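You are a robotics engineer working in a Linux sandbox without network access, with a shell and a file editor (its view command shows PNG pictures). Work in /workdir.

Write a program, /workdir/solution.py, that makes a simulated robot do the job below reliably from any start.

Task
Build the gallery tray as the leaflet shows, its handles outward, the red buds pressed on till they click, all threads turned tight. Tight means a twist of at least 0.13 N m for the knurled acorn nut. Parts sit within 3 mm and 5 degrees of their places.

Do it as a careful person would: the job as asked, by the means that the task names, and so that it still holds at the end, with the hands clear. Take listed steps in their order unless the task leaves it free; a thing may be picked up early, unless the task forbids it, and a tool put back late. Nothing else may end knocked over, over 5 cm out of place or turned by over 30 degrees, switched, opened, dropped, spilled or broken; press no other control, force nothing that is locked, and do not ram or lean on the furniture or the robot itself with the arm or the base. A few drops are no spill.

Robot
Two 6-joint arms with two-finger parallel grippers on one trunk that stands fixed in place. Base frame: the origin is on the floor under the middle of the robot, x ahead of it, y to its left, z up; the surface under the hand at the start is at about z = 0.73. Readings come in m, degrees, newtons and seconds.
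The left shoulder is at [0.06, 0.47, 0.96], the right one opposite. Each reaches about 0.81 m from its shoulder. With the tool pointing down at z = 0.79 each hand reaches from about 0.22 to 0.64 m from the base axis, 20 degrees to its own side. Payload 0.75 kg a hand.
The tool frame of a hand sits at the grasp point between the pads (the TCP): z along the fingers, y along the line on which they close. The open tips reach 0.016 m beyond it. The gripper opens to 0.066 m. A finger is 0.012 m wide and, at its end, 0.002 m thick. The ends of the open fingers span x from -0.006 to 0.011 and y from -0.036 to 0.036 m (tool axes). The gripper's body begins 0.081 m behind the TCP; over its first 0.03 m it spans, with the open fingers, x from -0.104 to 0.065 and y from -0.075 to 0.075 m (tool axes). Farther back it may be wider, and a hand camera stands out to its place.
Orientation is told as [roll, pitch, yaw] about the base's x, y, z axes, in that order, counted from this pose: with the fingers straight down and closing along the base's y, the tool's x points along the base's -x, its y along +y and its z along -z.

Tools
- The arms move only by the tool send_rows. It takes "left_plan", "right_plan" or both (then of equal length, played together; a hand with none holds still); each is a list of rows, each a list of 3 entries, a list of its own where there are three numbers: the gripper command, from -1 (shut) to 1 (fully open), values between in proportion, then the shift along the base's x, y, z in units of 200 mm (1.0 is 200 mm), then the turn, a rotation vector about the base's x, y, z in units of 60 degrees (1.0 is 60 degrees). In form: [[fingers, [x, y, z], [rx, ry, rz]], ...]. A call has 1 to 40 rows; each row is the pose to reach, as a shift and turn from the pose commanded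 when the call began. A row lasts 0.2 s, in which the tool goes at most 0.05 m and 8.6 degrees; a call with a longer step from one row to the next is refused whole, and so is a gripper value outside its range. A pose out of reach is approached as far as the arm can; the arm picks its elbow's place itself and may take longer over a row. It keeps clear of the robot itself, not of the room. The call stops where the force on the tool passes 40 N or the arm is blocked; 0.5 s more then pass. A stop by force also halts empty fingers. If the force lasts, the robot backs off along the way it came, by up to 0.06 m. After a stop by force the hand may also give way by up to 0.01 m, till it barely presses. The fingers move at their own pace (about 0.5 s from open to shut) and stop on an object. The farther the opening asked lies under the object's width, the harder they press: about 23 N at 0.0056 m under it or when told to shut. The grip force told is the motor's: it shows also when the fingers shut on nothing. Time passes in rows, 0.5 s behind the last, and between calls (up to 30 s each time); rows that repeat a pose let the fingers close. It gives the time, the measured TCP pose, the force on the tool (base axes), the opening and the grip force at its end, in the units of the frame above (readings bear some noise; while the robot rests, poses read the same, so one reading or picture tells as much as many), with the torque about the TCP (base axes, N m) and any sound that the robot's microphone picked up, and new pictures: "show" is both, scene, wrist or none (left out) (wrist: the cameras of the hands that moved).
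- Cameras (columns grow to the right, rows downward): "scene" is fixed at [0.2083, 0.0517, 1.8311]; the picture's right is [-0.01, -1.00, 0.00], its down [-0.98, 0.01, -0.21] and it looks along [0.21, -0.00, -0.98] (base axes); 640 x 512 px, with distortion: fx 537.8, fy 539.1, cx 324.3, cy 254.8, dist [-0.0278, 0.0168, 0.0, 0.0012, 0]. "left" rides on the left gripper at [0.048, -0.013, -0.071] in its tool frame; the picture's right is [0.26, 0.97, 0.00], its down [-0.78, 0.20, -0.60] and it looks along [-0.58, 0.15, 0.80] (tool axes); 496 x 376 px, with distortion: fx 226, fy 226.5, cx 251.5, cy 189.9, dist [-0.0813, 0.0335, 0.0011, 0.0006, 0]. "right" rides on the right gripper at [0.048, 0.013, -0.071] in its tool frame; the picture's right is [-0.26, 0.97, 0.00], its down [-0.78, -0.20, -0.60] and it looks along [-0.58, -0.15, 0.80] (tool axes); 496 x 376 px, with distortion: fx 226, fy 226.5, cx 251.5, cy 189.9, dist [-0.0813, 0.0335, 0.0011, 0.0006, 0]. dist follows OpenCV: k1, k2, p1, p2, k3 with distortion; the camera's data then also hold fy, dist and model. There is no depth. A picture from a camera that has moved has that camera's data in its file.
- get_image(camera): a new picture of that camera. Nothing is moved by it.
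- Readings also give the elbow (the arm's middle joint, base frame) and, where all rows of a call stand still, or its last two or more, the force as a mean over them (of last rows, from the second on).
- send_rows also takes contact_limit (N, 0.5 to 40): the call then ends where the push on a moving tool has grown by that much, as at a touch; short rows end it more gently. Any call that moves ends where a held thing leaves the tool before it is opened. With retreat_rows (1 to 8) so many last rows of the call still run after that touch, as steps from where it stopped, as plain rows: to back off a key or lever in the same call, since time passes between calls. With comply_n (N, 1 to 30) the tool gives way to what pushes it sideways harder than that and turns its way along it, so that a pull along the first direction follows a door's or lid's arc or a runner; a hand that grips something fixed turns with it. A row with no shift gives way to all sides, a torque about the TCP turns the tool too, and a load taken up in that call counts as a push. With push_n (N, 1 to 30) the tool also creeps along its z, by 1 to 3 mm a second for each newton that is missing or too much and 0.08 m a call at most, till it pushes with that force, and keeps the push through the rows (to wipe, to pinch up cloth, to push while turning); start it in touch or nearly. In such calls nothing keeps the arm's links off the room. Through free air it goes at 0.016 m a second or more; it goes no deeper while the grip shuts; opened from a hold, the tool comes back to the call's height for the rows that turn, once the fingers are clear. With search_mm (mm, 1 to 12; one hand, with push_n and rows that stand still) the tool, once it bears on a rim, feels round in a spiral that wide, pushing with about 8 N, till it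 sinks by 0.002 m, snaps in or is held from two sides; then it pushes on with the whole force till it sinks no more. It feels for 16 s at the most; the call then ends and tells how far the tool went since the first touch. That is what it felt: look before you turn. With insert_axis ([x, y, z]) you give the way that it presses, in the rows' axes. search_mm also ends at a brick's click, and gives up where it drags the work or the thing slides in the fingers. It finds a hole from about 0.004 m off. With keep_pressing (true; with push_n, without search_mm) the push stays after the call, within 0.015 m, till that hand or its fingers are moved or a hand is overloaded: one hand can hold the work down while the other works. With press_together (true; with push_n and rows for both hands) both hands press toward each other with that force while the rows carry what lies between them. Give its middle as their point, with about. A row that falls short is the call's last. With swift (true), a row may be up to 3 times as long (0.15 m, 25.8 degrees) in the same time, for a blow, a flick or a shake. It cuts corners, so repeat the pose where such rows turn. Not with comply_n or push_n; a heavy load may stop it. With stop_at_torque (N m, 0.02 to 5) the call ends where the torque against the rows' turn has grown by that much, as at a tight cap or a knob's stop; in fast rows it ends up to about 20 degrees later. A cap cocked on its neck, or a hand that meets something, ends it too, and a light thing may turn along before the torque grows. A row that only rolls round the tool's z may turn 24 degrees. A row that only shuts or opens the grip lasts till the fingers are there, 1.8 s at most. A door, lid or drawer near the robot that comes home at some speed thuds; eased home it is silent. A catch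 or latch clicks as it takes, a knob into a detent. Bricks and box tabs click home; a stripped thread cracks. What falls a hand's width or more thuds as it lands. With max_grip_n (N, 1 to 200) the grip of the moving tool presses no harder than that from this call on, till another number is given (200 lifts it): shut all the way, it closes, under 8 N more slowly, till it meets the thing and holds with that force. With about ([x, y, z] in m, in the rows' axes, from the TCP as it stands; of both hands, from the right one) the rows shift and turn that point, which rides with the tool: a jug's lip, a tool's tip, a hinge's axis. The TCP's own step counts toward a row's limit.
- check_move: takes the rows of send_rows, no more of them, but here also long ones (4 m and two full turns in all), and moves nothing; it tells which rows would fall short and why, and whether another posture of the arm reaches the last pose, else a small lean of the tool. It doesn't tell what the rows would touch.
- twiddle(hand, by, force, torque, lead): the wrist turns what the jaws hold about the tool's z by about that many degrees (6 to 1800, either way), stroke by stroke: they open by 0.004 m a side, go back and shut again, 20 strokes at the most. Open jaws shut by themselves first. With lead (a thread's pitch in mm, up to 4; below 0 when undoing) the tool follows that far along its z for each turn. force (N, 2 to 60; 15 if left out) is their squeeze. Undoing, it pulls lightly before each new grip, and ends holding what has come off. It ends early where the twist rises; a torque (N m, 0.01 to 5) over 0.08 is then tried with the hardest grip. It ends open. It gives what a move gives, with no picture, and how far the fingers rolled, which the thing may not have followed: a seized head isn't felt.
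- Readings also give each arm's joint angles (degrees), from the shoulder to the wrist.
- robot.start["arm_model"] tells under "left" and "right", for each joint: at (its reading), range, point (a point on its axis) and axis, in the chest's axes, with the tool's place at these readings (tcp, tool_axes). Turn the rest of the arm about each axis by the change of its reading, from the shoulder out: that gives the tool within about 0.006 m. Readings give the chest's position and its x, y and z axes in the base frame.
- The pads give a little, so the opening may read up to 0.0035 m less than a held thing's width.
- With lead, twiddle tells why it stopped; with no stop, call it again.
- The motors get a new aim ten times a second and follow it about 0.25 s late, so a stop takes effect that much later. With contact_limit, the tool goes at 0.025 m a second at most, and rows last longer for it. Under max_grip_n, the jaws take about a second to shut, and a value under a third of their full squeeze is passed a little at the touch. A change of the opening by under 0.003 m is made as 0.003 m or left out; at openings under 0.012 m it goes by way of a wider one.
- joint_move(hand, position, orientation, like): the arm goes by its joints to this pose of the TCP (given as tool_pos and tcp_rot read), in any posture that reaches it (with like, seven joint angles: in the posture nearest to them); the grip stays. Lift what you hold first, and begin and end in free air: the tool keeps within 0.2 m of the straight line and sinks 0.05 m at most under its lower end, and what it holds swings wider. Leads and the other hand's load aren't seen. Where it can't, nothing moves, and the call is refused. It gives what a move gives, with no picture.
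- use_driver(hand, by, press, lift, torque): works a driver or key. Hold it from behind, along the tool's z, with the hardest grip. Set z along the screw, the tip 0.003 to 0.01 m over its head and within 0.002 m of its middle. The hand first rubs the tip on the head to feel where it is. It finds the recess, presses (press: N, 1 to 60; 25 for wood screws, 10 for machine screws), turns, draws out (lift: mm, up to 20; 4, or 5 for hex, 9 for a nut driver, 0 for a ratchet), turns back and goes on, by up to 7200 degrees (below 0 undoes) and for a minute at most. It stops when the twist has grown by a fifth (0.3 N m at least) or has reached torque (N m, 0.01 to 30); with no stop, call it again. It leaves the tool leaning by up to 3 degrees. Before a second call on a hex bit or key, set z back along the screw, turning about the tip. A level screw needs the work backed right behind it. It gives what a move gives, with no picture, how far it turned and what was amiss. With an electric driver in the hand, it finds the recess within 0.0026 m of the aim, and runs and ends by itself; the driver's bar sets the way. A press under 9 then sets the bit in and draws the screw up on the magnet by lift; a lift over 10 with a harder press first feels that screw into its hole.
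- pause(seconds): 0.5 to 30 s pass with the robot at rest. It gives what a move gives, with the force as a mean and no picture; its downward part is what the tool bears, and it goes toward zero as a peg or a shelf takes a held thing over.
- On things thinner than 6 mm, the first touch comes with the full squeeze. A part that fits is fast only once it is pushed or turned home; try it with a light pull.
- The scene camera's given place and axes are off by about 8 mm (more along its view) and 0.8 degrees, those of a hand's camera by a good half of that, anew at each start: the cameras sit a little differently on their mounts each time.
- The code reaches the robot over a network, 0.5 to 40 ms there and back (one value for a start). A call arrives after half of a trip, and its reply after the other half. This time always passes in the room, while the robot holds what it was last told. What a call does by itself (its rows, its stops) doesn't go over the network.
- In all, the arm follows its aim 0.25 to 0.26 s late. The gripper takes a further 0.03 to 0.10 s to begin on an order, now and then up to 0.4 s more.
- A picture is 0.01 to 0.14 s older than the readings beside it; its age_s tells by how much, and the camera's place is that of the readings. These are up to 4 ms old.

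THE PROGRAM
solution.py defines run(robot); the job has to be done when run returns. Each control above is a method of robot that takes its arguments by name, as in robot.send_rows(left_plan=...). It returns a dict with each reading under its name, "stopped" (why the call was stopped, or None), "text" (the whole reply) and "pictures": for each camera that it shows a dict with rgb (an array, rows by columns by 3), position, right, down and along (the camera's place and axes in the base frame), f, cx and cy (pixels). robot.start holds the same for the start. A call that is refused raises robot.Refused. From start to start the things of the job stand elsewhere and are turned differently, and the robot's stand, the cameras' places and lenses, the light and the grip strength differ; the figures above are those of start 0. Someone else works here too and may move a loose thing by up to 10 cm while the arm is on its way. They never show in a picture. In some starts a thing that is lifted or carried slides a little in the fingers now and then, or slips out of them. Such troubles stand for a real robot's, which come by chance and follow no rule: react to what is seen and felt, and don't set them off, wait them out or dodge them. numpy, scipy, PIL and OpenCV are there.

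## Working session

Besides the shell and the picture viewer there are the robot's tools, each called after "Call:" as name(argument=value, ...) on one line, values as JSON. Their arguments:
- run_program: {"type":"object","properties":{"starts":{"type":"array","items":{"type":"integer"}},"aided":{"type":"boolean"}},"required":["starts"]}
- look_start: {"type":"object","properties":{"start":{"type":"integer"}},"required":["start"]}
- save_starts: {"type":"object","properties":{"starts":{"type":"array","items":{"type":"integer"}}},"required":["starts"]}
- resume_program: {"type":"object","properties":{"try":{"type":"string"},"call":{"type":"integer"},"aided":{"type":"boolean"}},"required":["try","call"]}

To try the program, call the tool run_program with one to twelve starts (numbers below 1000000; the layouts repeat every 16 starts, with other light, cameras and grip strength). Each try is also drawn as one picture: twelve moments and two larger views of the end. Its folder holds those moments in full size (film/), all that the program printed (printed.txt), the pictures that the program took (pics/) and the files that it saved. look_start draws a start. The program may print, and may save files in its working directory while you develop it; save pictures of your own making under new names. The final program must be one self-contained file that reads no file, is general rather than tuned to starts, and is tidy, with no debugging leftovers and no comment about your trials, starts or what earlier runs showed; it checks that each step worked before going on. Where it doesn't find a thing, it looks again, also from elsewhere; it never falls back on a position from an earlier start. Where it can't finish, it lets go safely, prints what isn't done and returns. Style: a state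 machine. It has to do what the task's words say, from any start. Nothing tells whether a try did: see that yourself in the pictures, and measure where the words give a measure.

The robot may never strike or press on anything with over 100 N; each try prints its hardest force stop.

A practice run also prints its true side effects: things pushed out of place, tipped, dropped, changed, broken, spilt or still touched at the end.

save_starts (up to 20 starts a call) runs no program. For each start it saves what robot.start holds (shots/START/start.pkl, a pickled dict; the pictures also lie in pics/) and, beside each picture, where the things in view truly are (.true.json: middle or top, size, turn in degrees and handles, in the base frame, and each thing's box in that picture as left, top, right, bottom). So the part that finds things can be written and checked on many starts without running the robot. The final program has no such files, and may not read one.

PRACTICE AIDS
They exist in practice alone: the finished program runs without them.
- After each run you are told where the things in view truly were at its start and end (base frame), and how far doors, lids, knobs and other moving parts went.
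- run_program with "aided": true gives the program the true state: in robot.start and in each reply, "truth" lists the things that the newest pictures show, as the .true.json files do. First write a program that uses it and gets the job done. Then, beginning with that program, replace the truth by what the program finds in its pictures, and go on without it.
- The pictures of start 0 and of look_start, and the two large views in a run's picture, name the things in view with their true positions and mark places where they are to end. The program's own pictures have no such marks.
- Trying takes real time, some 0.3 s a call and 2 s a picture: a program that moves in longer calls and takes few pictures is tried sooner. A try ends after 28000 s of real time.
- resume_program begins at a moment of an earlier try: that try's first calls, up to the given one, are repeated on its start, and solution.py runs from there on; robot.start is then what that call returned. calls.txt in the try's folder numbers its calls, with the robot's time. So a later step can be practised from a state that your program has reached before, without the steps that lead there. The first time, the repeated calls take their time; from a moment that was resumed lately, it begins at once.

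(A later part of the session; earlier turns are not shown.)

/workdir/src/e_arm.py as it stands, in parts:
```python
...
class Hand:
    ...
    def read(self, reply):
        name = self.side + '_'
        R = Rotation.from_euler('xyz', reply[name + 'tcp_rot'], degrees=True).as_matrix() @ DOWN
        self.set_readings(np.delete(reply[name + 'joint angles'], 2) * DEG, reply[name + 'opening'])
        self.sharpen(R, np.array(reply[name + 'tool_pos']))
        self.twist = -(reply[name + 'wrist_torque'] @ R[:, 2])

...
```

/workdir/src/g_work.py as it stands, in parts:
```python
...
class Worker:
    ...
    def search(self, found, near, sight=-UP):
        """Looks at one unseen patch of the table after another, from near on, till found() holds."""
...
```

```bash
cd /workdir; ./tt 042_start68 700 800 140 | head -120
```

```text
 700 1013.4 look l 700 mat:0.74/97X/s41 plat:0.95/207 rail:0.76/287 fram:0.80/10 | frame[-1.7 -0. -0. ]t0/0
 701 1014.6 go l 1 [554.1 270.4 841.2] miss [-0.1 1.1 -0.2] [-0. -0.4 0.1] op25.8 Fz-2
 703 1016.4 line_up 0.9 [0.7 0.5 0. ] h8.2
 704 1017.7 sink 833.2 miss 0.3 off [0.3 0.7 0.3] op25.8 Fz1
 705 1018.6 fingers [] -> 17.3
 706 1021.9 roll 328 q6 -163 twist 0.092 op 17.2 [554.3 271. 832.3]
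 707 1022.8 fingers [0.026] -> 26.2
 708 1024.1 go l 1 [554.1 270.4 842.2] miss [-0.3 -0.5 0. ] [0.1 0. -0.2] op26.2 Fz-3
 709 1027.4 roll -328 q6 163 twist -0.033 op 26.2 [556.4 267.6 847.1]
 710 1027.4 look l 710 plat:0.95/138 rail:0.73/279 fram:0.90/10 | frame[-0.5 0.6 -0. ]t0/0
 711 1028.8 go l 1 [553.8 270.4 841.2] miss [0.2 0.8 0.2] [-0. 0. 0.] op26.2 Fz1
 713 1030.6 line_up 0.4 [0.3 0.4 0. ] h7.2
 714 1031.9 sink 833.2 miss -0.5 off [-0.2 1. -0.5] op26.2 Fz2
 715 1032.8 fingers [] -> 17.3
 716 1036.1 roll 328 q6 -163 twist 0.076 op 17.2 [553.5 270.9 831.5]
 717 1037.0 fingers [0.026] -> 26.2
 718 1038.3 go l 1 [553.8 270.4 842.2] miss [0.5 0.2 0.2] [0. 0.1 0. ] op26.2 Fz-2
 719 1041.7 roll -328 q6 163 twist -0.043 op 26.2 [555.9 270.3 845.4]
 720 1041.7 look l 720 mat:0.96/97X/s57 plat:0.96/209 rail:0.74/292 fram:0.85/10 | frame[-1.9 0.4 -0. ]t0/0
 723 1044.6 line_up 0.7 [0.6 0.4 0. ] h12.5
 724 1046.3 sink 833.2 miss -0.4 off [0.1 0.5 -0.4] op26.2 Fz2
 725 1047.2 fingers [] -> 17.8
 726 1049.0 roll 135 q6 30 twist 0.070 op 17.8 [555.2 270.6 832.2]
 727 1049.9 roll 12 q6 17 twist 0.105 op 17.8 [555.2 270.4 832.1]
 728 1050.8 roll 12 q6 6 twist 0.082 op 17.8 [555.2 270.3 832. ]
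 729 1051.7 roll 12 q6 -6 twist 0.070 op 17.8 [555.1 270.1 832. ]
 730 1052.6 roll 12 q6 -19 twist 0.100 op 17.8 [555.2 270. 832.2]
 731 1053.5 roll 12 q6 -31 twist 0.097 op 17.8 [555.1 269.9 832.2]
 732 1054.4 roll 12 q6 -43 twist 0.098 op 17.8 [555. 269.8 832.2]
 733 1055.3 roll 12 q6 -55 twist 0.065 op 17.8 [554.9 269.7 832.1]
 734 1056.2 roll 12 q6 -67 twist 0.116 op 17.8 [554.7 269.8 832.1]
 735 1057.1 roll 12 q6 -79 twist 0.082 op 17.8 [554.5 269.8 832.1]
 736 1058.0 roll 12 q6 -91 twist 0.062 op 17.8 [554.3 269.8 832.1]
 737 1058.9 roll 12 q6 -103 twist 0.111 op 17.8 [554.2 269.9 832.1]
 738 1059.8 roll 12 q6 -115 twist 0.148 op 17.6 [554. 270. 832.]
 739 1060.7 roll 12 q6 -127 twist 0.142 op 17.1 [554.5 270.4 831.8]
 740 1061.7 roll 12 q6 -138 twist 0.242 op 17.2 [554.9 270.7 831.7]
 741 1062.5 roll 5 q6 -143 twist 0.256 op 17.3 [555.3 270.7 831.7]
 742 1063.3 roll 5 q6 -149 twist 0.305 op 17.4 [555.6 270.7 831.8]
 742 1063.3 leave [seat-nut[-112 -45]]
 743 1064.2 fingers [0.0244] -> 24.4
 744 1065.8 go l 1 [554.5 271.4 868.9] miss [0.6 -0.1 0.2] [0. 0. -0.] op24.4 Fz-4
 745 1065.8 look l 745 plat:0.58/112/s16 rail:0.63/199/s21 hand:0.46/156X | 
 745 1065.8 ===== nut
 745 1065.8 transfer [[nut@[339 -7 749]]]
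 745 1065.8 grasp [nut@[339 -7 749],[left,right]]
 746 1073.1 go l 2 [334. 1.5 786.9] miss [-2.1 3.1 -2.2] [0.7 0.3 -0.4] op31.4 Fz3
 747 1073.1 look l 747 | 
 748 1075.3 go l 1 [334. 1.6 766.1] miss [1.1 -0.9 1.7] [-0.2 -0.2 0.3] op31.4 Fz2
 750 1077.1 line_up 1.0 [1. 0.1 0. ] h7.2
 752 1079.3 sink 761.1 miss -0.7 off [1.4 -0.3 -0.7] op31.4 Fz4
 753 1080.2 fingers [] -> 17.2
 753 1080.2 put_down [left]
 754 1088.7 go l 5 [361.3 90.3 778.8] miss [0.7 -0.6 -0.4] [-0.1 -0.1 -0.3] op17.2 Fz2
 755 1088.7 look l 755 nut*:0.97/55 | nut[0.9 0.6 1.8]t30/28
 756 1090.3 go l 1 [361.4 90.7 760.6] miss [-0.3 -1.7 -1.1] [-0.1 0.3 -0.2] op17.2 Fz2
 757 1091.6 go l 1 [361.4 90.7 754.6] miss [-0.5 -2.2 3.4] [0. -0.2 -0.7] T op17.2 Fz6
 758 1092.5 fingers [0.0272] -> 27.2
 759 1094.0 go l 1 [360.3 89.6 789.8] miss [-0.6 0.6 -1.2] [0.1 0. -0.1] op27.2 Fz-4
 759 1094.0 ===== nut
 759 1094.0 grasp [nut@[370 94 740],[left]]
 760 1099.9 go l 3 [370.6 93.1 791.9] miss [0.9 0.1 1.2] [0.1 -0.2 -0.2] op31.2 Fz3
 761 1099.9 look l 761 | 
 762 1101.6 go l 1 [364.3 90.4 791.9] miss [-1.3 0.5 0.4] [-0. -0.2 -0.1] op31.2 Fz-2
 763 1101.6 look l 763 | 
 764 1107.3 go l 3 [364.3 91. 792. ] miss [-0. 0.9 -0.4] [-0.1 0.3 0. ] op31.2 Fz3
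 765 1107.3 look l 765 plat:0.90/114 rail:0.93/87 fram:0.33/40X | frame[-1.4 0.3 -0. ]t0/0
 766 1109.1 go l 1 [364.3 90.8 763. ] miss [1.1 -1.6 1.4] [-0.2 -0.3 -0.1] op31.2 Fz2
 766 1109.1 line_up 0.7 [-0.5 0.4 0. ] h6.4
 767 1110.4 sink 758.0 miss -0.3 off [-0.8 1.1 -0.3] op31.2 Fz2
 768 1111.3 fingers [] -> 17.8
 768 1111.3 mount [[seat-nut[112 45]]]
 768 1111.3 engage []
 769 1119.0 go l 5 [466.5 495.2 863.6] miss [-1. 0.4 -0.6] [-0. -0. 0.1] op17.8 Fz1
 770 1119.0 look l 770 plat:0.91/74 rail:0.91/247/s31 fram:0.48/21X nut*:0.89/53 | frame[-0.7 0.7 -0. ]t0/0 nut[-0.9 0.5 -0.3]t1/1
 771 1120.5 go l 1 [467.2 496.1 846.3] miss [0.7 1.2 0.7] [-0. -0.2 0.1] op17.8 Fz1
 772 1120.5 look l 772 plat:0.98/68 rail:0.94/201 fram:0.76/17 nut*:0.91/52 | frame[-0.6 0.8 -0. ]t0/0 nut[-0.1 -0.2 -0.3]t1/0
 772 1120.5 feel_in [0]
 773 1122.0 go l 1 [466.4 492.9 837.9] miss [-0.2 -0. -0.9] [0.1 -0.1 -0. ] op17.8 Fz2
 774 1122.9 line_up 0.3 [-0.3 0.1 0. ] h2.6
 775 1124.2 sink 828.9 miss 5.3 off [0.6 -0.1 0.3] op17.8 Fz9
 776 1125.1 go l 1 [467.8 496.1 837.7] miss [-0. 0.2 -0.5] [-0.1 0. 0.1] op17.8 Fz-5
 778 1127.0 line_up 0.8 [-0.7 0.4 0. ] h3.8
 779 1128.5 sink 828.2 miss -0.5 off [-3.2 1.8 -6.2] op16.7 Fz1
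 779 1128.5 feel_in -> True
 779 1128.5 engage -> True
 780 1131.8 roll 319 q6 -163 twist 0.154 op 16.8 [465.3 488.1 829.4]
 781 1132.5 attach [nut@[466 488 813],seat-nut[112 45]]
 781 1132.5 tighten [seat-nut[112 45]]
 782 1133.4 fingers [0.026] -> 25.7
 783 1134.9 go l 1 [467.7 496. 842.2] miss [0.7 0.7 0.6] [-0. -0.1 -0.3] op25.7 Fz-3
 784 1138.2 roll -329 q6 163 twist -0.055 op 25.7 [469.6 497.6 844.6]
 785 1138.2 add nut@[465 466 782] t129
 785 1138.2 look l 785 plat:0.89/81/s17 rail:0.95/222 fram:0.70/15 nut:0.05/59X | frame[2.2 1.1 -0. ]t0/0
 786 1139.4 go l 1 [466.1 494.3 841.2] miss [-0.6 -1.3 0.1] [-0. -0. 0.] op25.7 Fz-2
 788 1141.3 line_up 0.5 [-0. 0.5 0. ] h8.5
 789 1142.6 sink 833.2 miss -0.7 off [-0.6 0.3 -0.7] op25.7 Fz2
 790 1143.5 fingers [] -> 5.2
 790 1143.5 leave [seat-nut[112 45]]
 791 1144.4 fingers [0.0122] -> 12.2
 792 1145.9 go l 1 [466.1 494.5 871.3] miss [-0. 0.2 0.1] [0. -0.1 -0.1] op12.2 Fz-3
 793 1145.9 look l 793 plat:0.70/107 rail:0.96/254 fram:0.80/12 nut:0.09/47X | frame[0.2 0.5 0. ]t0/0
 794 1148.9 go l 1 [464.3 497.5 924.9] miss [0.2 1.3 0.3] [-0. 0.1 0.2] op65.8 Fz-4
 795 1148.9 look l 795 plat:0.68/156 rail:0.77/188 nut:0.06/34X | 
 796 1151.1 go l 1 [448.9 510.2 921.9] miss [0.3 0.1 0.4] [0.1 0.1 -0. ] op65.8 Fz-1
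 797 1151.1 look l 797 plat:0.96/233 rail:0.95/288 fram:0.53/10 | frame[0.4 0.5 0. ]t0/0
 797 1151.1 ===== nut
 797 1151.1 tighten [seat-nut[112 45]]
 798 1152.2 fingers [0.026] -> 25.8
 799 1154.3 go l 2 [466.2 494.4 855.2] miss [-0.8 -1.2 -0.3] [-0.2 -0.1 -0.4] op25.8 Fz2
 800 1155.0 roll -20 q6 163 twist -0.052 op 25.8 [463.8 493.8 852.7]
```

```bash
cd /workdir; cat src/e_arm.py
```

```text
# ---------------------------------------------------------------- the arms

LINKS = np.array([[0, 0, 0], [.0595, 0, .3], [0, 0, .2], [0, 0, .1], [0, 0, .1048], [0, 0, .095]])
LOWEST = np.array([-170, -95, 32, -120, 12, -168]) * DEG
HIGHEST = np.array([170, 67, 165, 120, 120, 168]) * DEG
DOWN = np.diag([-1., 1., -1.])
WIDE_OPEN = .066
WRIST_JUMP = .38 * DEG
YIELDING = np.array([1, 1, 1, 3, 3, 3])
# Points of the gripper (tool axes), each with the least x at which the robot lets it come near its trunk.
GUARDED = np.array([(0, 45, -86, 225), (0, -45, -86, 225), (31, 0, -85, 225), (0, 0, -139, 255), (0, 0, 0, 243),
                    (-100, 25, -90, 190), (-100, -25, -90, 190), (-104, 0, -130, 197)]) * MM


class Setback(Exception):
    """A step didn't work out; the state machine goes on from what it then sees."""


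class Stuck(Exception):
    """The job can't be finished."""


def camera_pose(picture):
    left, _, right = np.linalg.svd(np.c_[picture['right'], picture['down'], picture['along']])
    return left @ right, np.array(picture['position'])


class Hand:
    """An arm with its gripper and camera. Poses are true ones: the joints' readings plus the learnt errors."""

    def __init__(self, robot, world, side):
        self.robot, self.world, self.side, self.sign = robot, world, side, -1 if side == 'left' else 1
        self.shoulder = np.array([.06, -self.sign * .47, .96])
        self.slots, self.errors = world.take_slots(15), np.zeros(15)
        self.lost, self.grip, self.fingers, self.clicks = False, 1., [], 0
        self.held, self.hold, self.caught, self.taken_from, self.picked_at = None, 0., False, None, None
        self.sag, self.unladen, self.laden, self.moves, self.adrift = np.zeros(6), np.zeros(6), False, 0, True
        self.read(robot.start)
        self.aim, self.last_look = self.chain(self.joints)[:2], self.joints
        self.wander = np.array([.6 * MM] * 3 + [.2 * DEG] * 3) ** 2
        world.covariance[self.slots, self.slots] = np.r_[(np.array([1.5, .4, .55, 2.8, 1.8, 2.6]) * DEG) ** 2,
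                                                         (np.array([6, 2.5, 2]) * MM) ** 2, self.wander]
        self.joints = self.inverse(DOWN, np.array([.52, -self.sign * .3, .8]))
        world.measure(self.jacobian()[:3], np.diag((np.array([1.5, 2.5, 1.5]) * MM) ** -2), np.zeros(3))
        self.read(robot.start)
        self.camera = Thing(world, 'camera', *camera_pose(robot.start['pictures'][side]), doubt(4, 4, .4, .4), self)
        self.mount = self.camera.own_R, self.camera.own_p
        self.fingers = [Thing(world, 'finger' + end, *self.pose(), np.zeros((6, 6)), self) for end in '+-']
        world.hands.append(self)
        self.read(robot.start)

    def chain(self, joints):
        """The tool's axes and place by the readings alone, and each joint's axis and place."""
        R, p, axes, places = np.eye(3), self.shoulder, [], []
        for angle, axis, link in zip(joints, 'zyyzyz', LINKS):
            axes.append(R[:, 2] * self.sign if axis == 'z' else R[:, 1])
            places.append(p)
            R = R @ (rot_z(self.sign * angle) if axis == 'z' else rot_y(angle))
            p = p + R @ link
        return R, p, np.array(axes), np.array(places)

    def inverse(self, R, p):
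        """The joints' angles for one pose or a stack of them."""
        x, y, z = np.moveaxis(p - (LINKS[4, 2] + LINKS[5, 2]) * R[..., 2] - self.shoulder, -1, 0)
        far, upper, fore = np.sqrt(x * x + y * y + z * z), norm(LINKS[1]), LINKS[2, 2] + LINKS[3, 2]
        swivel, lean = np.arctan2(y, x), np.arctan2(np.hypot(x, y), z)
        first = lean - np.arccos(np.minimum((upper ** 2 + far ** 2 - fore ** 2) / (2 * upper * far), 1))
        second = lean + np.arccos(np.minimum((fore ** 2 + far ** 2 - upper ** 2) / (2 * fore * far), 1))
        first = first - np.arctan2(LINKS[1, 0], LINKS[1, 2])
        along = np.stack([np.sin(second) * np.cos(swivel), np.sin(second) * np.sin(swivel), np.cos(second)], -1)
        across = np.stack([-np.sin(swivel), np.cos(swivel), 0 * swivel], -1)
        W = np.stack([np.cross(across, along), across, along], -2) @ R
        twist, roll = np.arctan2(W[..., 1, 2], W[..., 0, 2]), np.arctan2(W[..., 2, 1], -W[..., 2, 0])
        return np.stack([self.sign * swivel, first, second - first, self.sign * twist,
                         np.arccos(np.clip(W[..., 2, 2], -1, 1)), self.sign * roll], -1)

    def solve(self, R, p, near=None):
        """The readings at which the tool truly has this pose."""
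        joints = self.inverse(turn(-self.errors[12:]) @ R, p - self.errors[6:9] - self.errors[9:12]) - self.errors[:6]
        middle = 0 if near is None else near[5]
        joints[..., 5] = (joints[..., 5] - middle + np.pi) % (2 * np.pi) - np.pi + middle
        return joints

    def room_from_trunk(self, joints):
        """For a stack of readings, how far the gripper stays from where the robot won't let it go."""
        R, p = np.eye(3), self.shoulder
        for angles, axis, link in zip(joints.T, 'zyyzyz', LINKS):
            R = R @ Rotation.from_rotvec(np.outer(angles, (0, 0, self.sign) if axis == 'z' else (0, 1, 0))).as_matrix()
            p = p + R @ link
        x, _, z = (p[:, None] + GUARDED[:, :3] @ R.transpose(0, 2, 1)).T
        return (x.T + .55 * np.maximum(z.T - .866, 0) - GUARDED[:, 3]).min(1)

    def effort(self, R, p, start=None):
        """The cost of poses: for joints near their limits, for nearness to the trunk and for the way from start."""
        joints = self.solve(R, p)
        ease = np.array(np.minimum(joints - LOWEST, HIGHEST - joints).min(-1) / (14 * DEG))
        near = (ease > 0) & (p[..., 0] - np.maximum(R[..., 0, :], 0) @ [.05, 0, .14] < .32)
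        if near.any():
            ease[near] = np.minimum(ease[near], self.room_from_trunk(joints[near]) / (15 * MM))
        way = 0 if start is None else .12 * abs(joints - start).max(-1)
        return np.where(ease > 0, .5 * np.maximum(1 - ease, 0) + way, np.inf)

    def pose(self):
        R, p = self.chain(self.joints + self.errors[:6])[:2]
        return turn(self.errors[12:]) @ R, p + self.errors[6:9] + self.errors[9:12]

    @property
    def R(self):
        return self.pose()[0]

    @property
    def p(self):
        return self.pose()[1]

    def jacobian(self):
        _, p, axes, places = self.chain(self.joints + self.errors[:6])
        J = np.zeros((6, len(self.world.covariance)))
        J[:, self.slots] = np.c_[np.r_[np.cross(axes, p - places).T, axes.T], np.eye(6)[:, :3], np.eye(6)]
        return J

    def correct(self, change):
        self.errors += change

    def forget_posture(self, kept):
        """Lets the part of the error that goes with posture and load fade."""
        slots, covariance = self.slots[9:], self.world.covariance
        self.errors[9:] *= kept
        covariance[slots] *= kept
        covariance[:, slots] *= kept
        covariance[slots, slots] += (1 - kept ** 2) * self.wander

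    def stand_at(self, joints, opening):
        moved = norm((joints - self.last_look) * [1, 1, 1, .6, .6, .25])
        self.forget_posture(np.exp(-(moved / .45) ** 2 - moved / 2))
        self.last_look = joints
        self.set_readings(joints, opening)

    def set_readings(self, joints, opening):
        self.joints, self.opening = joints, opening
        for finger_, end in zip(self.fingers, (1, -1)):
            finger_.own_p = np.array([0, end * opening / 2, 0])

    def read(self, reply):
        name = self.side + '_'
        R = Rotation.from_euler('xyz', reply[name + 'tcp_rot'], degrees=True).as_matrix() @ DOWN
        self.set_readings(np.delete(reply[name + 'joint angles'], 2) * DEG, reply[name + 'opening'])
        self.sharpen(R, np.array(reply[name + 'tool_pos']))
        self.twist = -(reply[name + 'wrist_torque'] @ R[:, 2])

    def read_camera(self, picture):
        R, p = camera_pose(picture)
        R = R @ self.mount[0].T
        self.sharpen(R, p - R @ self.mount[1])

    def sharpen(self, R, p):
        """Refines the joints' angles by the tool's pose, which is told more finely."""
        rough_R, rough_p, axes, places = self.chain(self.joints)
        J = np.r_[np.cross(axes, rough_p - places).T / (.1 * MM), axes.T / (.06 * DEG), np.eye(6) / (.08 * DEG)]
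        miss = np.r_[(p - rough_p) / (.1 * MM), turn_of(R @ rough_R.T) / (.06 * DEG), [0] * 6]
        self.joints = self.joints + np.linalg.lstsq(J, miss, rcond=None)[0]

    def send(self, rows, aim):
        try:
            reply = self.robot.send_rows(**{self.side + '_plan': rows})
        except self.robot.Refused as refusal:
            raise Setback(f'a move was refused: {refusal}')
        self.read(reply)
        self.aim, self.clicks = aim, self.clicks + ('snap' in reply['text'])
        if reply['stopped']:
            self.aim, self.adrift = self.chain(self.joints)[:2], True
            raise Setback(reply['stopped'])

    def command(self, R, p):
        """Moves by the joints, after which the commanded pose is known; rows only add to it, and a stop upsets it."""
        angles = Rotation.from_matrix(R @ DOWN).as_euler('xyz', degrees=True)
        posture = np.insert(self.inverse(R, p) / DEG, 2, 0)
        try:
            reply = self.robot.joint_move(hand=self.side, position=p.tolist(), orientation=angles.tolist(),
                                          like=posture.tolist())
        except self.robot.Refused:
            return
        self.read(reply)
        self.aim, self.adrift = (self.chain(self.joints)[:2], True) if reply['stopped'] else ((R, p), False)
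        if not self.laden:
            self.sag, self.moves = np.zeros(6), 1

    def slackness(self, joints):
        """How far each joint comes to rest past its aim under its load, and the play that its friction leaves it."""
        _, p, axes, places = self.chain(joints)
        elbow, wrist, tool = ((np.cross(UP, point - places) * axes).sum(1) for point in (places[2], places[4], p))
        levers = .35 * elbow * (np.arange(6) == 1) + .35 * wrist + .3 * tool
        return self.sag + 3 * DEG * levers, np.array([.33, .2 + 1.4 * abs(levers[1]), .45, .1, .08, .33]) * DEG

    def follow(self, path, touching):
        """Plays a path of joint readings, each joint led by its sag and play; learns the sag unless touching."""
        sag, play = self.slackness(self.joints)
        lead = self.inverse(*self.aim) + sag - self.joints
        lead = np.clip(((lead + np.pi) % (2 * np.pi) - np.pi) / play, -1, 1)
        aims, last = [], len(path) - 1
        for index in range(last):
            ahead = path[min(index + 3, last)] - path[max(min(index, last - 3), 0)]
            lead = np.where(abs(ahead) > np.array([.03, .04, .05, .08, .06, .1]) * DEG, np.sign(ahead), lead / 2)
            sag, play = self.slackness(path[index + 1])
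            aims.append(path[index + 1] - sag + lead * play)
        poses = [self.chain(joints)[:2] for joints in aims]
        while poses:
            (R0, p0), rows = self.aim, []
            R, p = R0, p0
            while poses and len(rows) < 40 and (not rows or norm(rows[-1][2]) < 2.7):
                step, (R, p) = (R, p), poses[0]
                part = min(1, .048 / max(norm(p - step[1]), 1e-9), 8.4 * DEG / max(norm(turn_of(R @ step[0].T)), 1e-9))
                if part < 1:
                    R, p = turn(turn_of(R @ step[0].T) * part) @ step[0], step[1] + (p - step[1]) * part
                else:
                    poses.pop(0)
                rows.append([self.grip, ((p - p0) / .2).tolist(), (turn_of(R @ R0.T) / (60 * DEG)).tolist()])
            self.send(rows, (R, p))
        if not touching and not self.adrift:
            self.learn_sag(self.joints - aims[-1] - sag, lead, play)

    def learn_sag(self, excess, lead, play):
        """Takes in how far the joints rest off their aims; too much means that the commanded pose isn't as thought."""
        led, most = abs(lead) == 1, (4 if self.laden else 1.2) * DEG
        change = excess + np.where(led, lead * play, -np.clip(excess, -1.2 * play - .1 * DEG, 1.2 * play + .1 * DEG))
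        if self.moves > 5 and not self.laden and abs((self.sag + change) * [1, 1, 1, .5, 1, .5]).max() > .7 * DEG:
            self.adrift = True
            return
        self.moves += 1
        if abs(change).max() < 1.3 * most:
            self.sag = np.clip(self.sag + change / np.where(led, min(self.moves, 3), 1), -most, most)

    def change_load(self, laden):
        """Has the sag learnt anew: a heavy part was taken up or put down."""
        if laden != self.laden:
            self.sag, self.unladen = self.sag if laden else self.unladen, self.sag
        self.laden, self.moves = laden, int(not laden)

    def leg(self, start, R, p, pace, straight=True):
        """The joint readings, row by row, from start to a pose; pace is in m a row."""
        goal = self.solve(R, p, start if straight and norm(turn_of(self.chain(start)[0] @ R.T)) < .3 else None)
        if min((goal - LOWEST).min(), (HIGHEST - goal).min()) < -9 * DEG:
            raise Setback('a pose is out of reach')
        first, last = self.chain(start)[1], self.chain(goal)[1]

        def between(part):
            joints = start + (goal - start) * part
            turned, curved = self.chain(joints)[:2]
            direct = first + (last - first) * part
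            place = direct if straight else np.r_[curved[:2], direct[2]]
            found = self.inverse(turned, place)
            found[5] += 2 * np.pi * np.round((joints[5] - found[5]) / (2 * np.pi))
            return found if found[4] > 6 * DEG and abs(found - joints).max() < .5 else joints

        probes = [self.chain(between(part))[:2] for part in np.linspace(0, 1, 9)]
        length = 8 * max(norm(b[1] - a[1]) for a, b in zip(probes, probes[1:]))
        angle = 8 * max(norm(turn_of(b[0] @ a[0].T)) for a, b in zip(probes, probes[1:]))
        rows = max(length / pace, angle / (min(pace / .03, 1) ** .5 * 7 * DEG))
        if rows < 1 and length < 6 * MM:
            return [between(.7), goal]
        count = int(np.ceil(rows)) + 2
        speeds = np.minimum(np.minimum(np.arange(1, count + 1) / 1.6, np.arange(count, 0, -1) ** 1.5 / 4), 1)
        return [between(part) for part in np.cumsum(speeds) / speeds.sum()]

    def go(self, *legs, touching=False):
        """Runs through legs (R, p, pace[, straight])."""
        path = [self.joints]
        for leg in legs:
            path += self.leg(path[-1], *leg)
        self.follow(np.array(path), touching)
        if self.adrift and not touching:
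            self.command(*self.aim)
        if not touching and norm(self.p - legs[-1][1]) > (.045 if self.laden else .025):
            raise Setback('the arm fell short of its aim')

    def settle(self, R, p, tolerance, tries=3):
        for _ in range(tries):
            if norm((p - self.p) * [1, 1, .5]) < tolerance and norm(turn_of(R @ self.R.T)) < tolerance / .06:
                return
            self.go((R, p, .02))

    def levers(self, points):
        """How points that ride on the tool move with each joint (points x 3 x 6)."""
        _, _, axes, places = self.chain(self.joints + self.errors[:6])
        return np.cross(axes, points[:, None] - places - self.errors[6:9]).transpose(0, 2, 1)

    def line_up(self, own, targets, tolerance):
        """Brings points (tool axes) to where the shoulder alone lowers them on to their targets.

        Elbow and forearm stick and jump, so only the swivel and the wrist make the correction.
        """
        for attempt in range(5):
            points = self.p + own @ self.R.T
            J, miss = self.levers(points), targets - points
            J = np.r_[J[:, :2].reshape(-1, 6), 3 * J[:, 2].mean(0)[None], .03 * np.eye(6)[5:]]
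            miss = np.r_[miss[:, :2].ravel(), 3 * miss[:, 2].mean(), 0]

            def fitted(free, pitch=0.):
                change = pitch * np.eye(6)[4]
                change[free] = np.linalg.lstsq(J[:, free], miss - J @ change, rcond=None)[0]
                return np.linalg.norm((miss - J @ change)[:-2].reshape(-1, 2), axis=1).max(), change

            pitch = fitted([0, 1, 4, 5])[1][4]
            pitch = np.sign(pitch) * np.clip(abs(pitch), WRIST_JUMP, 1.5 * DEG)
            left, change = min(fitted([0, 1, 5]), fitted([0, 1, 5], pitch), key=lambda f: f[0] + .05 * abs(f[1][4]))
            if fitted([1])[0] < max(tolerance, left + .25 * MM) + .15 * MM * attempt:
                return
            change[1] = 0
            self.follow(self.joints + np.outer([0, .6, 1], change), False)

    def sink(self, height, firmly=False):
        """Lowers the tool to a height by the shoulder alone; firmly makes up once for what it falls short."""
        for attempt in range(1 + firmly):
            drop = self.p[2] - height
            if drop > .7 * MM:
                parts = np.r_[np.linspace(0, 1, int(drop / (3 * MM)) + 2), 1]
                angle = drop * (1 + attempt) / -self.levers(self.p[None])[0, 2, 1]
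                self.follow(self.joints + np.outer(parts * angle, np.eye(6)[1]), True)

    def pushing(self, depth):
        """The change of the joints' aims that presses straight down, as if to go deeper by so much."""
        lever = self.levers(self.p[None])[0, 2]
        return -depth * YIELDING * lever / (lever @ (YIELDING * lever))

    def press(self, depth, pace=3 * MM):
        """Presses on what the tool touches."""
        parts = np.r_[np.linspace(0, 1, int(depth / pace) + 2), 1]
        self.follow(self.joints + np.outer(parts, self.pushing(depth)), True)

    def relax(self):
        """Takes back the push on whatever the tool is touching."""
        self.follow(np.array([self.joints] * 2), True)

    def wiggle(self, R, p, radius, depth, yaw=0.):
        """Pressing down, feels round p at the present height in a growing spiral; turns to and fro by up to yaw."""
        path, push, p = [self.joints], self.pushing(depth), np.r_[p[:2], self.p[2]]
        for row in range(1, 25):
            part, angle = min(row / 18, 1), row * 2 * np.pi / 9
            turned = rot_z(yaw * part * np.sin(.6 * angle)) @ R
            path.append(self.solve(turned, p + radius * part * level(angle), path[0]) + push)
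        self.follow(np.array(path + [self.solve(R, p, path[0]) + push] * 2), True)

    def set_grip(self, width):
        """Opens to this width, or shuts with None, in the rows that follow."""
        self.grip = -1. if width is None else float(np.clip(2 * width / WIDE_OPEN - 1, -1, 1))

    def work_fingers(self, width):
        self.set_grip(width)
        self.send([[self.grip, [0, 0, 0], [0, 0, 0]]], self.aim)

    def roll(self, angle, step=23.8 * DEG):
        """Turns the tool about its own axis: clockwise, seen from behind, for an angle above 0."""
        R, p = self.aim
        angles = np.linspace(0, angle, int(np.ceil(abs(angle) / step)) + 1)[1:]
        rows = [[self.grip, [0, 0, 0], (R[:, 2] * a / (60 * DEG)).tolist()] for a in angles]
        self.send(rows, (R @ rot_z(angle), p))
```

```bash
cd /workdir; cat > fi.py <<'E'
import re,glob,numpy as np
for f in sorted(glob.glob('runs/04[02]_start*/trace.txt')):
    L=open(f).read().split('\n');i=0
    for i,l in enumerate(L):
        if ' feel_in [' in l:
            j=i+1;S=[]
            while j<len(L) and 'feel_in ->' not in L[j] and j<i+25:
                m=re.search(r'sink \S+ miss (\S+) off \[(.*?)\] op(\S+)',L[j])
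                if m: S.append((float(m[1]),np.array(m[2].split(),float),float(m[3])))
                if 'wiggle' in L[j]: S.append('W')
                j+=1
            k=[x for x in L[max(0,i-14):i] if 'mount [' in x]
            kind='bud' if k and 'bud' in k[-1] else 'nut' if k else '?'
            s=[x for x in S if x!='W']
            if not s: continue
            off=np.hypot(*s[-1][1][:2])
            if off>2 or 'True' not in L[j] or abs(s[-1][2]-s[0][2])>.5: print(f[5:16],l.split()[0],kind,[(x[0],x[1].tolist(),x[2]) if x!='W' else x for x in S],L[j].split()[-1])
            globals().setdefault('A',[]).append(off)
print(len(A),np.percentile(A,[50,80,90,95,99]))
E
python fi.py
```

```text
040_start56 457 nut [(7.6, [0.6, -1.2, 2.6], 17.8), (4.8, [-0.5, -1.7, 1.4], 17.0), 'W'] True
040_start57 1086 bud [(9.3, [1.7, 0.0, 4.3], 15.1), (5.9, [2.5, -0.0, 4.2], 15.1), 'W'] True
040_start58 727 nut [(1.9, [0.6, 1.2, -3.1], 17.2), (6.1, [-0.4, -1.6, -3.0], 17.2), 'W'] False
040_start58 1021 bud [(1.1, [-2.7, 0.5, -3.9], 14.8), (5.0, [1.3, -0.3, -4.9], 14.8), 'W'] False
040_start58 1034 ? [(0.5, [-1.2, -0.1, -4.5], 14.8), (5.9, [-3.1, -0.4, -4.5], 14.8), 'W'] False
040_start59 425 nut [(2.6, [1.3, 0.9, -2.4], 17.3), (5.5, [0.6, -1.0, -2.9], 16.6), 'W'] False
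040_start59 547 nut [(2.1, [-0.2, 0.7, -2.9], 17.6), (8.2, [1.0, 0.5, -0.7], 17.6), 'W'] False
040_start59 665 nut [(2.7, [1.7, 0.9, -2.3], 16.6), (5.8, [-0.1, -1.1, -2.5], 16.6), 'W'] False
040_start61 474 nut [(2.4, [0.0, 1.2, -2.6], 17.5), (6.3, [0.3, -1.5, -2.2], 17.0), 'W'] False
040_start61 493 ? [(4.9, [1.5, -1.7, -0.1], 17.0), (2.5, [-0.8, 1.9, -3.6], 17.0)] True
040_start61 862 nut [(4.3, [2.2, 4.4, -0.7], 17.7), (6.2, [-0.3, 0.7, -0.5], 17.7), 'W'] False
040_start62 538 nut [(5.8, [0.6, 0.4, 0.8], 17.5), (3.9, [0.1, -0.1, -1.4], 16.4)] True
040_start64 584 nut [(6.4, [0.7, -0.5, 1.4], 17.5), (3.6, [0.2, -0.5, -1.0], 16.4)] True
040_start64 825 nut [(2.8, [1.1, 1.1, -2.2], 16.9), (5.5, [-0.3, -0.7, -2.7], 16.9), 'W'] False
040_start66 581 nut [(6.0, [1.1, 0.5, 1.0], 17.5), (3.6, [0.1, 0.6, -1.4], 16.5)] True
040_start67 863 nut [(6.2, [1.6, 3.2, 1.2], 16.5), (5.9, [1.1, -0.3, 1.1], 16.5), 'W'] False
040_start67 1012 nut [(4.1, [0.1, 1.3, -0.9], 16.5), (8.1, [1.1, -1.1, 1.1], 16.5), 'W'] False
040_start67 1145 nut [(4.1, [1.1, 0.4, -0.9], 16.8), (8.6, [2.1, 0.6, 1.7], 16.8), 'W'] False
040_start67 1362 bud [(8.0, [0.6, -0.3, 3.1], 14.5), (6.2, [1.5, -0.3, 3.2], 14.5), 'W'] False
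042_start68 772 nut [(5.3, [0.6, -0.1, 0.3], 17.8), (-0.5, [-3.2, 1.8, -6.2], 16.7)] True
042_start70 576 nut [(5.0, [0.7, -0.6, -0.0], 17.2), (3.4, [-0.2, -0.4, -2.6], 16.6)] True
042_start70 708 nut [(4.6, [-0.2, -1.0, -0.4], 16.4), (5.8, [1.8, -1.2, -0.7], 16.4), 'W'] True
042_start70 846 nut [(5.2, [0.3, -0.3, 0.2], 17.4), (3.5, [1.2, -0.7, -2.3], 16.4)] True
042_start70 1042 bud [(8.4, [2.6, -0.5, 3.4], 14.8), (6.1, [2.9, -0.3, 3.5], 14.8), 'W'] True
042_start71 864 nut [(4.0, [1.8, 1.8, -1.0], 17.1), (8.2, [1.1, -0.3, 1.2], 17.1), 'W'] False
042_start72 824 nut [(6.3, [1.4, 0.1, 1.3], 17.6), (4.3, [0.3, -0.5, -0.4], 16.9)] True
042_start72 1030 bud [(3.6, [-0.2, -3.5, -1.4], 14.8), (6.0, [-0.7, -0.3, -1.4], 14.8), 'W'] False
042_start72 1040 ? [(9.8, [1.0, 2.2, 4.8], 14.8), (5.8, [2.1, -1.1, 4.5], 14.8), 'W'] True
042_start73 775 nut [(3.0, [0.4, 1.0, -2.0], 17.2), (8.1, [-0.0, 0.6, 0.1], 16.5), 'W'] False
042_start73 910 bud [(8.9, [1.1, -0.3, 3.9], 14.5), (5.9, [3.5, -0.9, 3.7], 14.5), 'W'] True
042_start73 952 bud [(8.7, [1.8, 0.7, 3.7], 14.9), (6.1, [2.3, 0.2, 3.8], 14.9), 'W'] True
042_start77 552 nut [(3.2, [0.9, 2.1, -1.9], 17.4), (6.5, [-0.1, 0.2, -1.4], 17.4), 'W'] False
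042_start77 666 nut [(6.4, [0.4, -0.0, 1.4], 17.7), (3.7, [0.3, 0.2, -0.9], 17.0)] True
042_start77 911 bud [(8.0, [1.5, -0.0, 3.0], 14.6), (5.8, [1.8, -0.5, 2.8], 14.6), 'W'] False
042_start77 1002 bud [(8.9, [2.3, 0.0, 3.9], 14.9), (6.1, [2.1, 0.1, 3.9], 14.9), 'W'] True
042_start78 416 nut [(2.3, [0.8, 1.3, -2.7], 17.5), (6.0, [0.3, -1.5, -2.6], 17.5), 'W'] False
042_start78 432 ? [(4.4, [-0.0, -0.2, -0.6], 17.5), (4.3, [0.8, -0.6, -2.3], 16.8)] True
042_start79 889 nut [(6.0, [0.4, 0.2, 1.0], 17.6), (3.3, [-0.3, 1.3, -1.7], 17.0)] True
136 [0.81542345 1.40356688 1.90656354 2.21519454 3.4430054 ]
```

```bash
cd /workdir; cat nw.py d2.py; ls runs/042_start68/ck | tr '\n' ' '; grep -n "class Seat" -A22 src/*.py | cut -d- -f3- | head -50
```

```text
"""nw.py ck: why there is no way to take the subject"""
from d2 import *
for f in sys.argv[1:]:
    job,W,P,w=ld(f);t=w.subject;print(f,short(t),'tilt %.0f'%(tilt_of(t.R)/DEG),'R2',np.round(t.R[2],2),'near',[short(u) for u in W.known() if u is not t and norm(u.cloud()[:,None][::5]-t.cloud()[::9],axis=2).min()<.03] if 0 else [(short(u),round(1e3*np.linalg.norm(u.cloud()[:,None]-t.cloud()[::5],axis=2).min())) for u in W.known() if u is not t and np.linalg.norm(u.cloud()[:,None]-t.cloud()[::5],axis=2).min()<.03])
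    ob=P.obstacles(t);gs=list(P.grips(t,False));goals=P.free_places(t,P.handy(t.kind));print(' grips',len(gs),'goals',len(goals.costs),'least %.1f'%goals.least)
    for h in W.hands:
        a=[g for g in gs if h.effort(g.R,g.p)+h.effort(g.R,g.p+.1*UP)<np.inf];b=[g for g in a if P.crowding(g.R,P.off_the_floor(g).p,g.width,ob.points)<np.inf]
        c=[P.best_goal(h,g.R.T@t.R,(t.p-g.p)@g.R,g.hold,goals,None,ob)[0] for g in b[:12]];print(' ',h.side,'reach',len(a),'clear',len(b),np.round(c,1))
    pl=P.best_pick(t,W.hands,gs,goals);print('  best',pl and pl[0])
from dev import *
import glob,__main__
class Obj: pass
class Arm: pass
__main__.Obj,__main__.Arm=Obj,Arm
def ld(f): 
    job=pickle.load(open(f,'rb'))[0];upgrade(job);return job,job.world,job.planner,job.worker
if __name__=='__main__':
  for f in sys.argv[1:]:
    job,W,P,w=ld(f);t=W.known('plate')[0];h=w.left;goals=P.seat_goals(w.frame,job.open_seats('plate'));ob=P.obstacles(t)
    print(f,short(w.frame),heading(w.frame.R[:,0])/DEG,short(t),'effort',P.plate_effort(*w.frame.pose()))
    for g in P.grips(t,True):
        e=h.effort(g.R,g.p)
        if e==np.inf: continue
        out=[]
        for d in(1,12,23):
            R,p=drooped(*t.pose(),g.pad,d);Rs,ps,_=goals.tool_poses(g.R.T@R,(p-g.p)@g.R);k=np.argmin(P.span(ps))
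            out.append('%.1f q%s/%d c%.1f'%(P.best_goal(h,g.R.T@R,(p-g.p)@g.R,g.hold,goals,h.solve(g.R,g.p),ob)[0],np.round(h.solve(Rs[k],ps[k])/DEG).astype(int)[1:],h.solve(Rs[k],ps[k]+goals.rise*UP)[2]/DEG,P.crowding(Rs[k],ps[k],g.hold+.006,ob.points,.001)))
        print(short(g.pad),'%.1f %.1f %.1f'%(g.cost,e,P.crowding(g.R,P.off_the_floor(g).p,g.width,ob.points)),out)
0000.pkl 0028.pkl 0070.pkl 0092.pkl 0115.pkl 0139.pkl 0161.pkl 0182.pkl 0207.pkl 0232.pkl 0247.pkl 0260.pkl 0278.pkl 0310.pkl 0351.pkl 0368.pkl 0393.pkl 0408.pkl 0504.pkl 0519.pkl 0625.pkl 0640.pkl 0745.pkl 0759.pkl 0797.pkl 0812.pkl 0829.pkl 0845.pkl 0862.pkl 0878.pkl 0893.pkl 0908.pkl 0924.pkl 0939.pkl 0956.pkl 0972.pkl 0989.pkl 1005.pkl 1021.pkl 1037.pkl 1053.pkl 1068.pkl 1083.pkl 1101.pkl 1116.pkl 1133.pkl 1148.pkl 1164.pkl 1183.pkl 1201.pkl 1217.pkl 1232.pkl 1248.pkl 1263.pkl 1279.pkl 1295.pkl 1310.pkl 1327.pkl 1342.pkl 1359.pkl 1377.pkl 1393.pkl 1409.pkl 1425.pkl 1441.pkl 1456.pkl 1471.pkl src/f_plan.py:522:class Seat:
    """The place of one part on the frame (its axes, mm), with the part's own holes and the studs' height there."""

    def __init__(self, kind, at, height, turns=(0,), holes=((0, 0),)):
        self.kind, self.p, self.turns = kind, np.array([*at, height]) * MM, [rot_z(a * DEG) for a in turns]
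        self.holes = np.c_[holes, np.zeros(len(holes))] * MM
        self.top = (75.6 if at in MIDDLE_STUDS else 78) * MM
        self.part, self.fast, self.failures = None, kind not in ('nut', 'bud'), 0
        self.unchecked, self.turned, self.firm_strokes = False, 0., 0

    @property
    def done(self):
        return bool(self.part) and self.fast


def tray_seats():
    return ([Seat('plate', (0, 0), 22, (0, 180), STUDS)] + [Seat('baluster', at, 24.2) for at in STUDS]
            + [Seat('rail', (0, 0), 54, (0, 180), STUDS)]
            + [Seat('handle', (x, 0), 62, (yaw,), ((0, 45), (0, -45))) for x, yaw in ((112, 0), (-112, 180))]
            + [Seat('nut', at, 70) for at in CORNER_STUDS] + [Seat('rosette', at, 62) for at in MIDDLE_STUDS]
            + [Seat('bud', at, 70) for at in MIDDLE_STUDS])
```

```bash
cd /workdir; ./tt 042_start75 25 135 170 | head -120
```

```text
 25 38.7 go l 1 [330. 400. 930.] miss [0.5 -0.1 0.6] [0.1 0. -0.2] op65.9 Fz0
 27 42.0 go l 1 [470. 400. 950.] miss [-0.3 1.3 0.3] [-0.1 0.1 -0.1] op65.9 Fz-1
 28 42.0 add plate@[542 339 740] t0
 28 42.0 add rail@[542 -252 740] t0
 28 42.0 add frame@[539 45 740] t0
 28 42.0 add handle@[371 -291 740] t0
 28 42.0 add handle@[374 381 740] t0
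 28 42.0 look r 5 fram:0.94/553 plat:0.93/105 rail:0.95/435 | frame[-0.7 -1.5 0.1]t0/0
 28 42.0 add baluster@[312 106 745] t2
 28 42.0 add baluster@[331 141 741] t1
 28 42.0 add baluster@[343 15 741] t2
 28 42.0 add nut@[297 -193 740] t95
 28 42.0 add nut@[335 63 749] t89
 28 42.0 add nut@[432 -208 749] t95
 28 42.0 add rosette@[298 -49 736] t15
 28 42.0 add rosette@[424 -73 744] t16
 28 42.0 add bud@[382 -71 748] t87
 28 42.0 add bud@[421 -161 753] t124
 28 42.0 look r 7 fram:0.91/485 plat:0.88/21 rail:0.84/186 | frame[-0.6 -1.3 -0. ]t0/0
 28 42.0 add nut@[331 -388 749] t87
 28 42.0 look r 9 fram:0.95/231 rail:0.96/425 | frame[-0.5 -0.8 -0. ]t0/0
 28 42.0 look r 11 fram:0.87/459/s19 rail:0.99/430 | frame[-0.5 -0.9 -0. ]t0/0
 28 42.0 look r 13 fram:0.24/11X rail:0.96/281 | frame[-0.6 -1.1 -0. ]t0/0
 28 42.0 look r 15 rail:0.98/313 | 
 28 42.0 look l 18 fram:0.91/551 plat:0.97/202 rail:0.88/140 | frame[-0.5 -1.1 -0. ]t0/0
 28 42.0 add baluster@[338 286 740] t2
 28 42.0 add baluster@[389 181 740] t1
 28 42.0 look l 20 fram:0.93/517 plat:0.90/111 rail:0.57/33 | frame[-0.5 -1.1 -0. ]t0/0
 28 42.0 add baluster@[378 461 739] t2
 28 42.0 look l 22 fram:0.91/242 plat:0.97/334 | frame[-0.5 -1.1 -0. ]t0/0
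 28 42.0 look l 24 fram:0.88/460/s16 plat:0.97/290 | frame[-0.4 -1. -0.1]t0/0
 28 42.0 look l 26 fram:1.00/9 plat:0.93/228 | frame[-0.4 -1.1 -0. ]t0/0
 28 42.0 look l 28 plat:0.98/205 | 
 28 42.0 ===== make_room
 28 42.0 transfer [[handle@[372 381 739]]]
 28 42.0 grasp [handle@[372 381 739],[left,right]]
 29 54.4 go l 2 [376.4 379.6 801.9] miss [-0.6 1.1 -0. ] [0.2 -0. 0.1] op26.0 Fz2
 30 54.4 look l 30 plat:0.93/160 | 
 31 56.7 go l 1 [376.3 379.7 762.8] miss [-0. -0.5 0.1] [0. -0. -0.1] op26.0 Fz3
 32 57.6 line_up 1.2 [-1.1 0.6 0. ] h4.9
 33 58.8 sink 757.8 miss 0.4 off [0.3 -0.1 0.4] op26.0 Fz2
 34 59.7 fingers [] -> 18.3
 34 59.7 put_down [left]
 35 66.1 go l 3 [341.4 391.7 780.6] miss [0.1 0.8 -0. ] [0.1 0.3 -0.1] op18.3 Fz2
 36 66.1 look l 36 plat:1.00/81 hand*:0.74/225 | handle[1.3 -2.5 0.4]t2/3
 37 67.7 go l 1 [341.3 392.4 762.6] miss [-0.7 0.3 -0.6] [0.2 -0.1 0. ] op18.3 Fz1
 38 69.0 go l 1 [341.3 392.4 756.6] miss [-0. 0.2 1.6] [-0. 0.4 -0.1] T op18.3 Fz10
 39 69.9 fingers [0.0243] -> 24.6
 40 71.5 go l 1 [342.5 391.8 792.1] miss [0.5 -1. 0.1] [-0.3 -0.1 -0.1] op24.1 Fz-4
 41 71.5 look l 41 plat:0.95/92 | 
 41 71.5 ===== make_room
 41 71.5 transfer [[rosette@[425 -74 740]]]
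 41 71.5 grasp [rosette@[425 -74 740],[left,right]]
 42 81.6 go l 3 [424. -72.3 784.2] miss [-1.1 -1.2 0.9] [-0. 0. -0.] op37.2 Fz2
 43 81.6 look l 43 fram:0.92/98 rail:0.90/220 | frame[-0.4 -1.1 -0.1]t0/0
 44 83.9 go l 1 [424.1 -72.6 764.2] miss [0.4 0.5 -0.2] [-0.2 -0.1 0.1] op37.2 Fz2
 46 85.9 line_up 1.0 [0.8 0.5 0. ] h6.1
 47 87.2 sink 759.2 miss 0.5 off [0.8 0.6 0.5] op37.2 Fz3
 48 88.1 fingers [] -> 21.4
 48 88.1 put_down [left]
 49 93.5 go l 3 [347.8 224.2 781.9] miss [-0.1 1. -0.8] [-0.1 0.2 0.1] op21.4 Fz2
 50 93.5 look l 50 fram:0.77/48 plat:0.96/95 rose*:1.00/77 | frame[-0.5 -1.1 -0. ]t0/0 rosette[0.9 -1.9 0.3]t2/1
 51 95.1 go l 1 [346.8 223.4 763.6] miss [0.4 -1.4 -0.1] [0. -0.1 -0.1] op21.4 Fz2
 52 96.7 go l 1 [346.8 223.4 757.6] miss [0.3 -0.3 2.3] [-0.1 -0.3 0.3] T op21.4 Fz6
 53 97.6 fingers [0.0314] -> 30.0
 54 99.1 go l 1 [347. 225.7 794.9] miss [0.6 -1. 1.1] [-0.1 -0.1 -0.1] op31.5 Fz-4
 54 99.1 ===== make_room
 54 99.1 ===== plate
 54 99.1 grasp [plate@[540 337 740],[left]]
 55 104.7 go l 3 [448.2 341.1 784.3] miss [-0.5 0.8 -0.2] [0.2 0. 0.1] op14.5 Fz2
 56 104.7 look l 56 plat:0.82/182 | 
 57 106.1 go l 1 [448.3 341. 764.3] miss [-1.3 -0.3 -0.6] [0.1 0.2 -0.3] op14.5 Fz1
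 58 107.3 line_up 1.2 [0.1 1.2 0. ] h4.2
 60 109.3 sink 757.8 miss 1.4 off [0.9 1.1 -0.1] op14.3 Fz6
 62 111.0 fingers [] -> 2.5
 63 113.7 go l 1 [445.5 342.2 808.9] miss [-2.6 0.4 -5. ] [0.1 0.9 0.2] op2.7 Fz-5
 64 113.7 look l 64 fing*:0.43/43X plat*:0.92/137 | plate[-0.4 -0.8 1.6]t10/10
 64 113.7 mount [[seat-plate[0 0]]]
 64 113.7 engage []
 65 116.2 go l 1 [444.1 342.3 868.6] miss [-1.2 0.7 -0.8] [0. 0.2 -0.4] op2.7 Fz-9
 66 120.9 go l 2 [448.7 49. 864.7] miss [-0.5 -1.9 3.5] [0. -0.5 0.3] op2.7 Fz-3
 66 120.9 post_watcher []
 68 124.9 look l 68 plat*:0.84/137 | plate[0. -1.2 1.8]t0/1
 69 124.9 look r 69 fing*:0.33/53X fram:0.83/189 plat:0.94/374/s19 | frame[-0.4 -1.2 -0. ]t0/0 plate[-1. -1.6 0.4]t1/1
 70 126.6 go l 1 [448.4 49.1 856. ] miss [-0.4 0.5 -1. ] [0.1 0.1 0.1] op2.7 Fz-4
 71 126.6 look l 71 hand:0.22/23X plat*:0.83/134 | plate[-0.8 -1.4 1.3]t0/1
 72 126.6 look r 72 fing*:0.30/53X fram:0.92/168 plat:0.95/371 | frame[-0.4 -1.2 -0. ]t0/0 plate[-0.9 -1.2 0.5]t0/1
 73 128.2 go l 1 [448.5 48.9 848.1] miss [0.1 0.3 0.6] [0.1 -0.2 0.2] op2.7 Fz-1
 74 128.2 look l 74 hand:0.11/25X plat*:0.83/134 | plate[-1.2 -2. 0.2]t1/1
 75 128.2 look r 75 fing*:0.25/53X fram:0.87/153 plat:0.94/373 | frame[-0.4 -1.2 -0. ]t0/0 plate[-1.3 -1.6 -0.3]t0/1
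 76 129.5 go l 1 [448.5 48.7 843.2] miss [0.5 -0.3 0. ] [-0.1 -0.1 0.1] op2.7 Fz-2
 77 129.5 look l 77 hand:0.09/24X plat*:0.86/133 | plate[-1. -0.6 0.4]t0/0
 78 129.5 look r 78 fing*:0.20/53X fram:0.89/132 plat:0.94/373 | frame[-0.4 -1.2 -0. ]t0/0 plate[-1.1 -0.5 -0.1]t0/0
 78 129.5 slip_on [0]
 79 130.8 go l 1 [448.4 48.9 841.1] miss [0. -0.6 -0.2] [-0.2 -0. 0.1] op2.7 Fz-4
 79 130.8 line_up 1.1 [-0.8 0.4 0. ] h4.5
 80 132.5 sink 827.1 miss 1.9 off [-1.9 1.5 -7.5] op2.7 Fz-2
 81 132.5 look l 81 fram:0.42/20X hand:0.27/19X plat*:0.84/127 | frame[-0.4 -1.3 -0. ]t0/0 plate[-1.3 -2.2 -0.4]t1/1
 82 132.5 look r 82 fing*:0.24/53X fram:0.69/116 plat:0.96/346 | frame[-0.4 -1.3 -0. ]t0/0 plate[-1.4 -1.6 -0.1]t1/1
 82 132.5 slip_on -> True
 82 132.5 engage -> True
 82 132.5 push_home []
 83 134.3 go l 1 [448.5 49.4 817.7] miss [-0.8 0.2 -1.1] [0.3 0.1 0.1] T op2.7 Fz-1
 84 135.6 go l 1 [448.5 49.4 806.5] miss [-0.7 -0.2 1.6] [0.1 -0. 0.1] T op2.7 Fz-1
 85 137.1 go l 1 [448.5 49.4 795.3] miss [-1.1 0.3 0.7] [0.3 0.2 0.1] T op2.7 Fz0
 86 138.5 go l 1 [448.5 49.4 784.1] miss [-0.6 -0.3 1.3] [0.2 0.2 0.1] T op2.7 Fz-1
 87 139.8 go l 1 [448.5 49.4 777.6] miss [-0.4 -0.9 3.5] [0.1 0.1 0. ] T op2.7 Fz2
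 88 140.7 fingers [0.0087] -> 9.2
 89 142.7 go l 1 [448.6 47.1 839.8] miss [0.8 -0.4 0.4] [0. -0. 0.] op9.5 Fz-3
 90 142.7 look l 90 fram:0.71/46 plat:0.96/175 hand:0.44/52X | frame[-1.5 -1.2 -0. ]t0/0
 91 142.7 look r 91 fing*:0.23/53X fram:0.27/275X plat:0.89/259X/s57 | frame[-1.5 -1.2 -0. ]t0/0
 91 142.7 inspect [[540. 42.8 727.2],2]
 93 149.6 go l 2 [521.5 89.4 887.1] miss [0.6 0.8 0. ] [-0. -0.1 0.1] op65.7 Fz-2
 94 149.6 look l 94 fram:0.12/421X plat:0.95/373X/s55 | frame[-1.5 -1.3 -0. ]t0/0
 95 154.0 go l 1 [473.3 30.8 878.9] miss [-1.1 -1.5 -0.1] [-0.2 0.4 -0.3] op65.7 Fz-0
 96 154.0 forget [frame@[540 44 740]]
 96 154.0 look l 96 fram:0.25/440X plat:0.92/359/s39 rail:0.98/107 | frame[-1.5 -1.3 -0. ]t0/0
 97 155.0 fingers [0.066] -> 65.7
 98 156.3 go l 1 [473. 28.7 900.3] miss [-0.2 0.5 -0.8] [-0. -0. 0.] op65.7 Fz-4
 98 156.3 ===== plate
```

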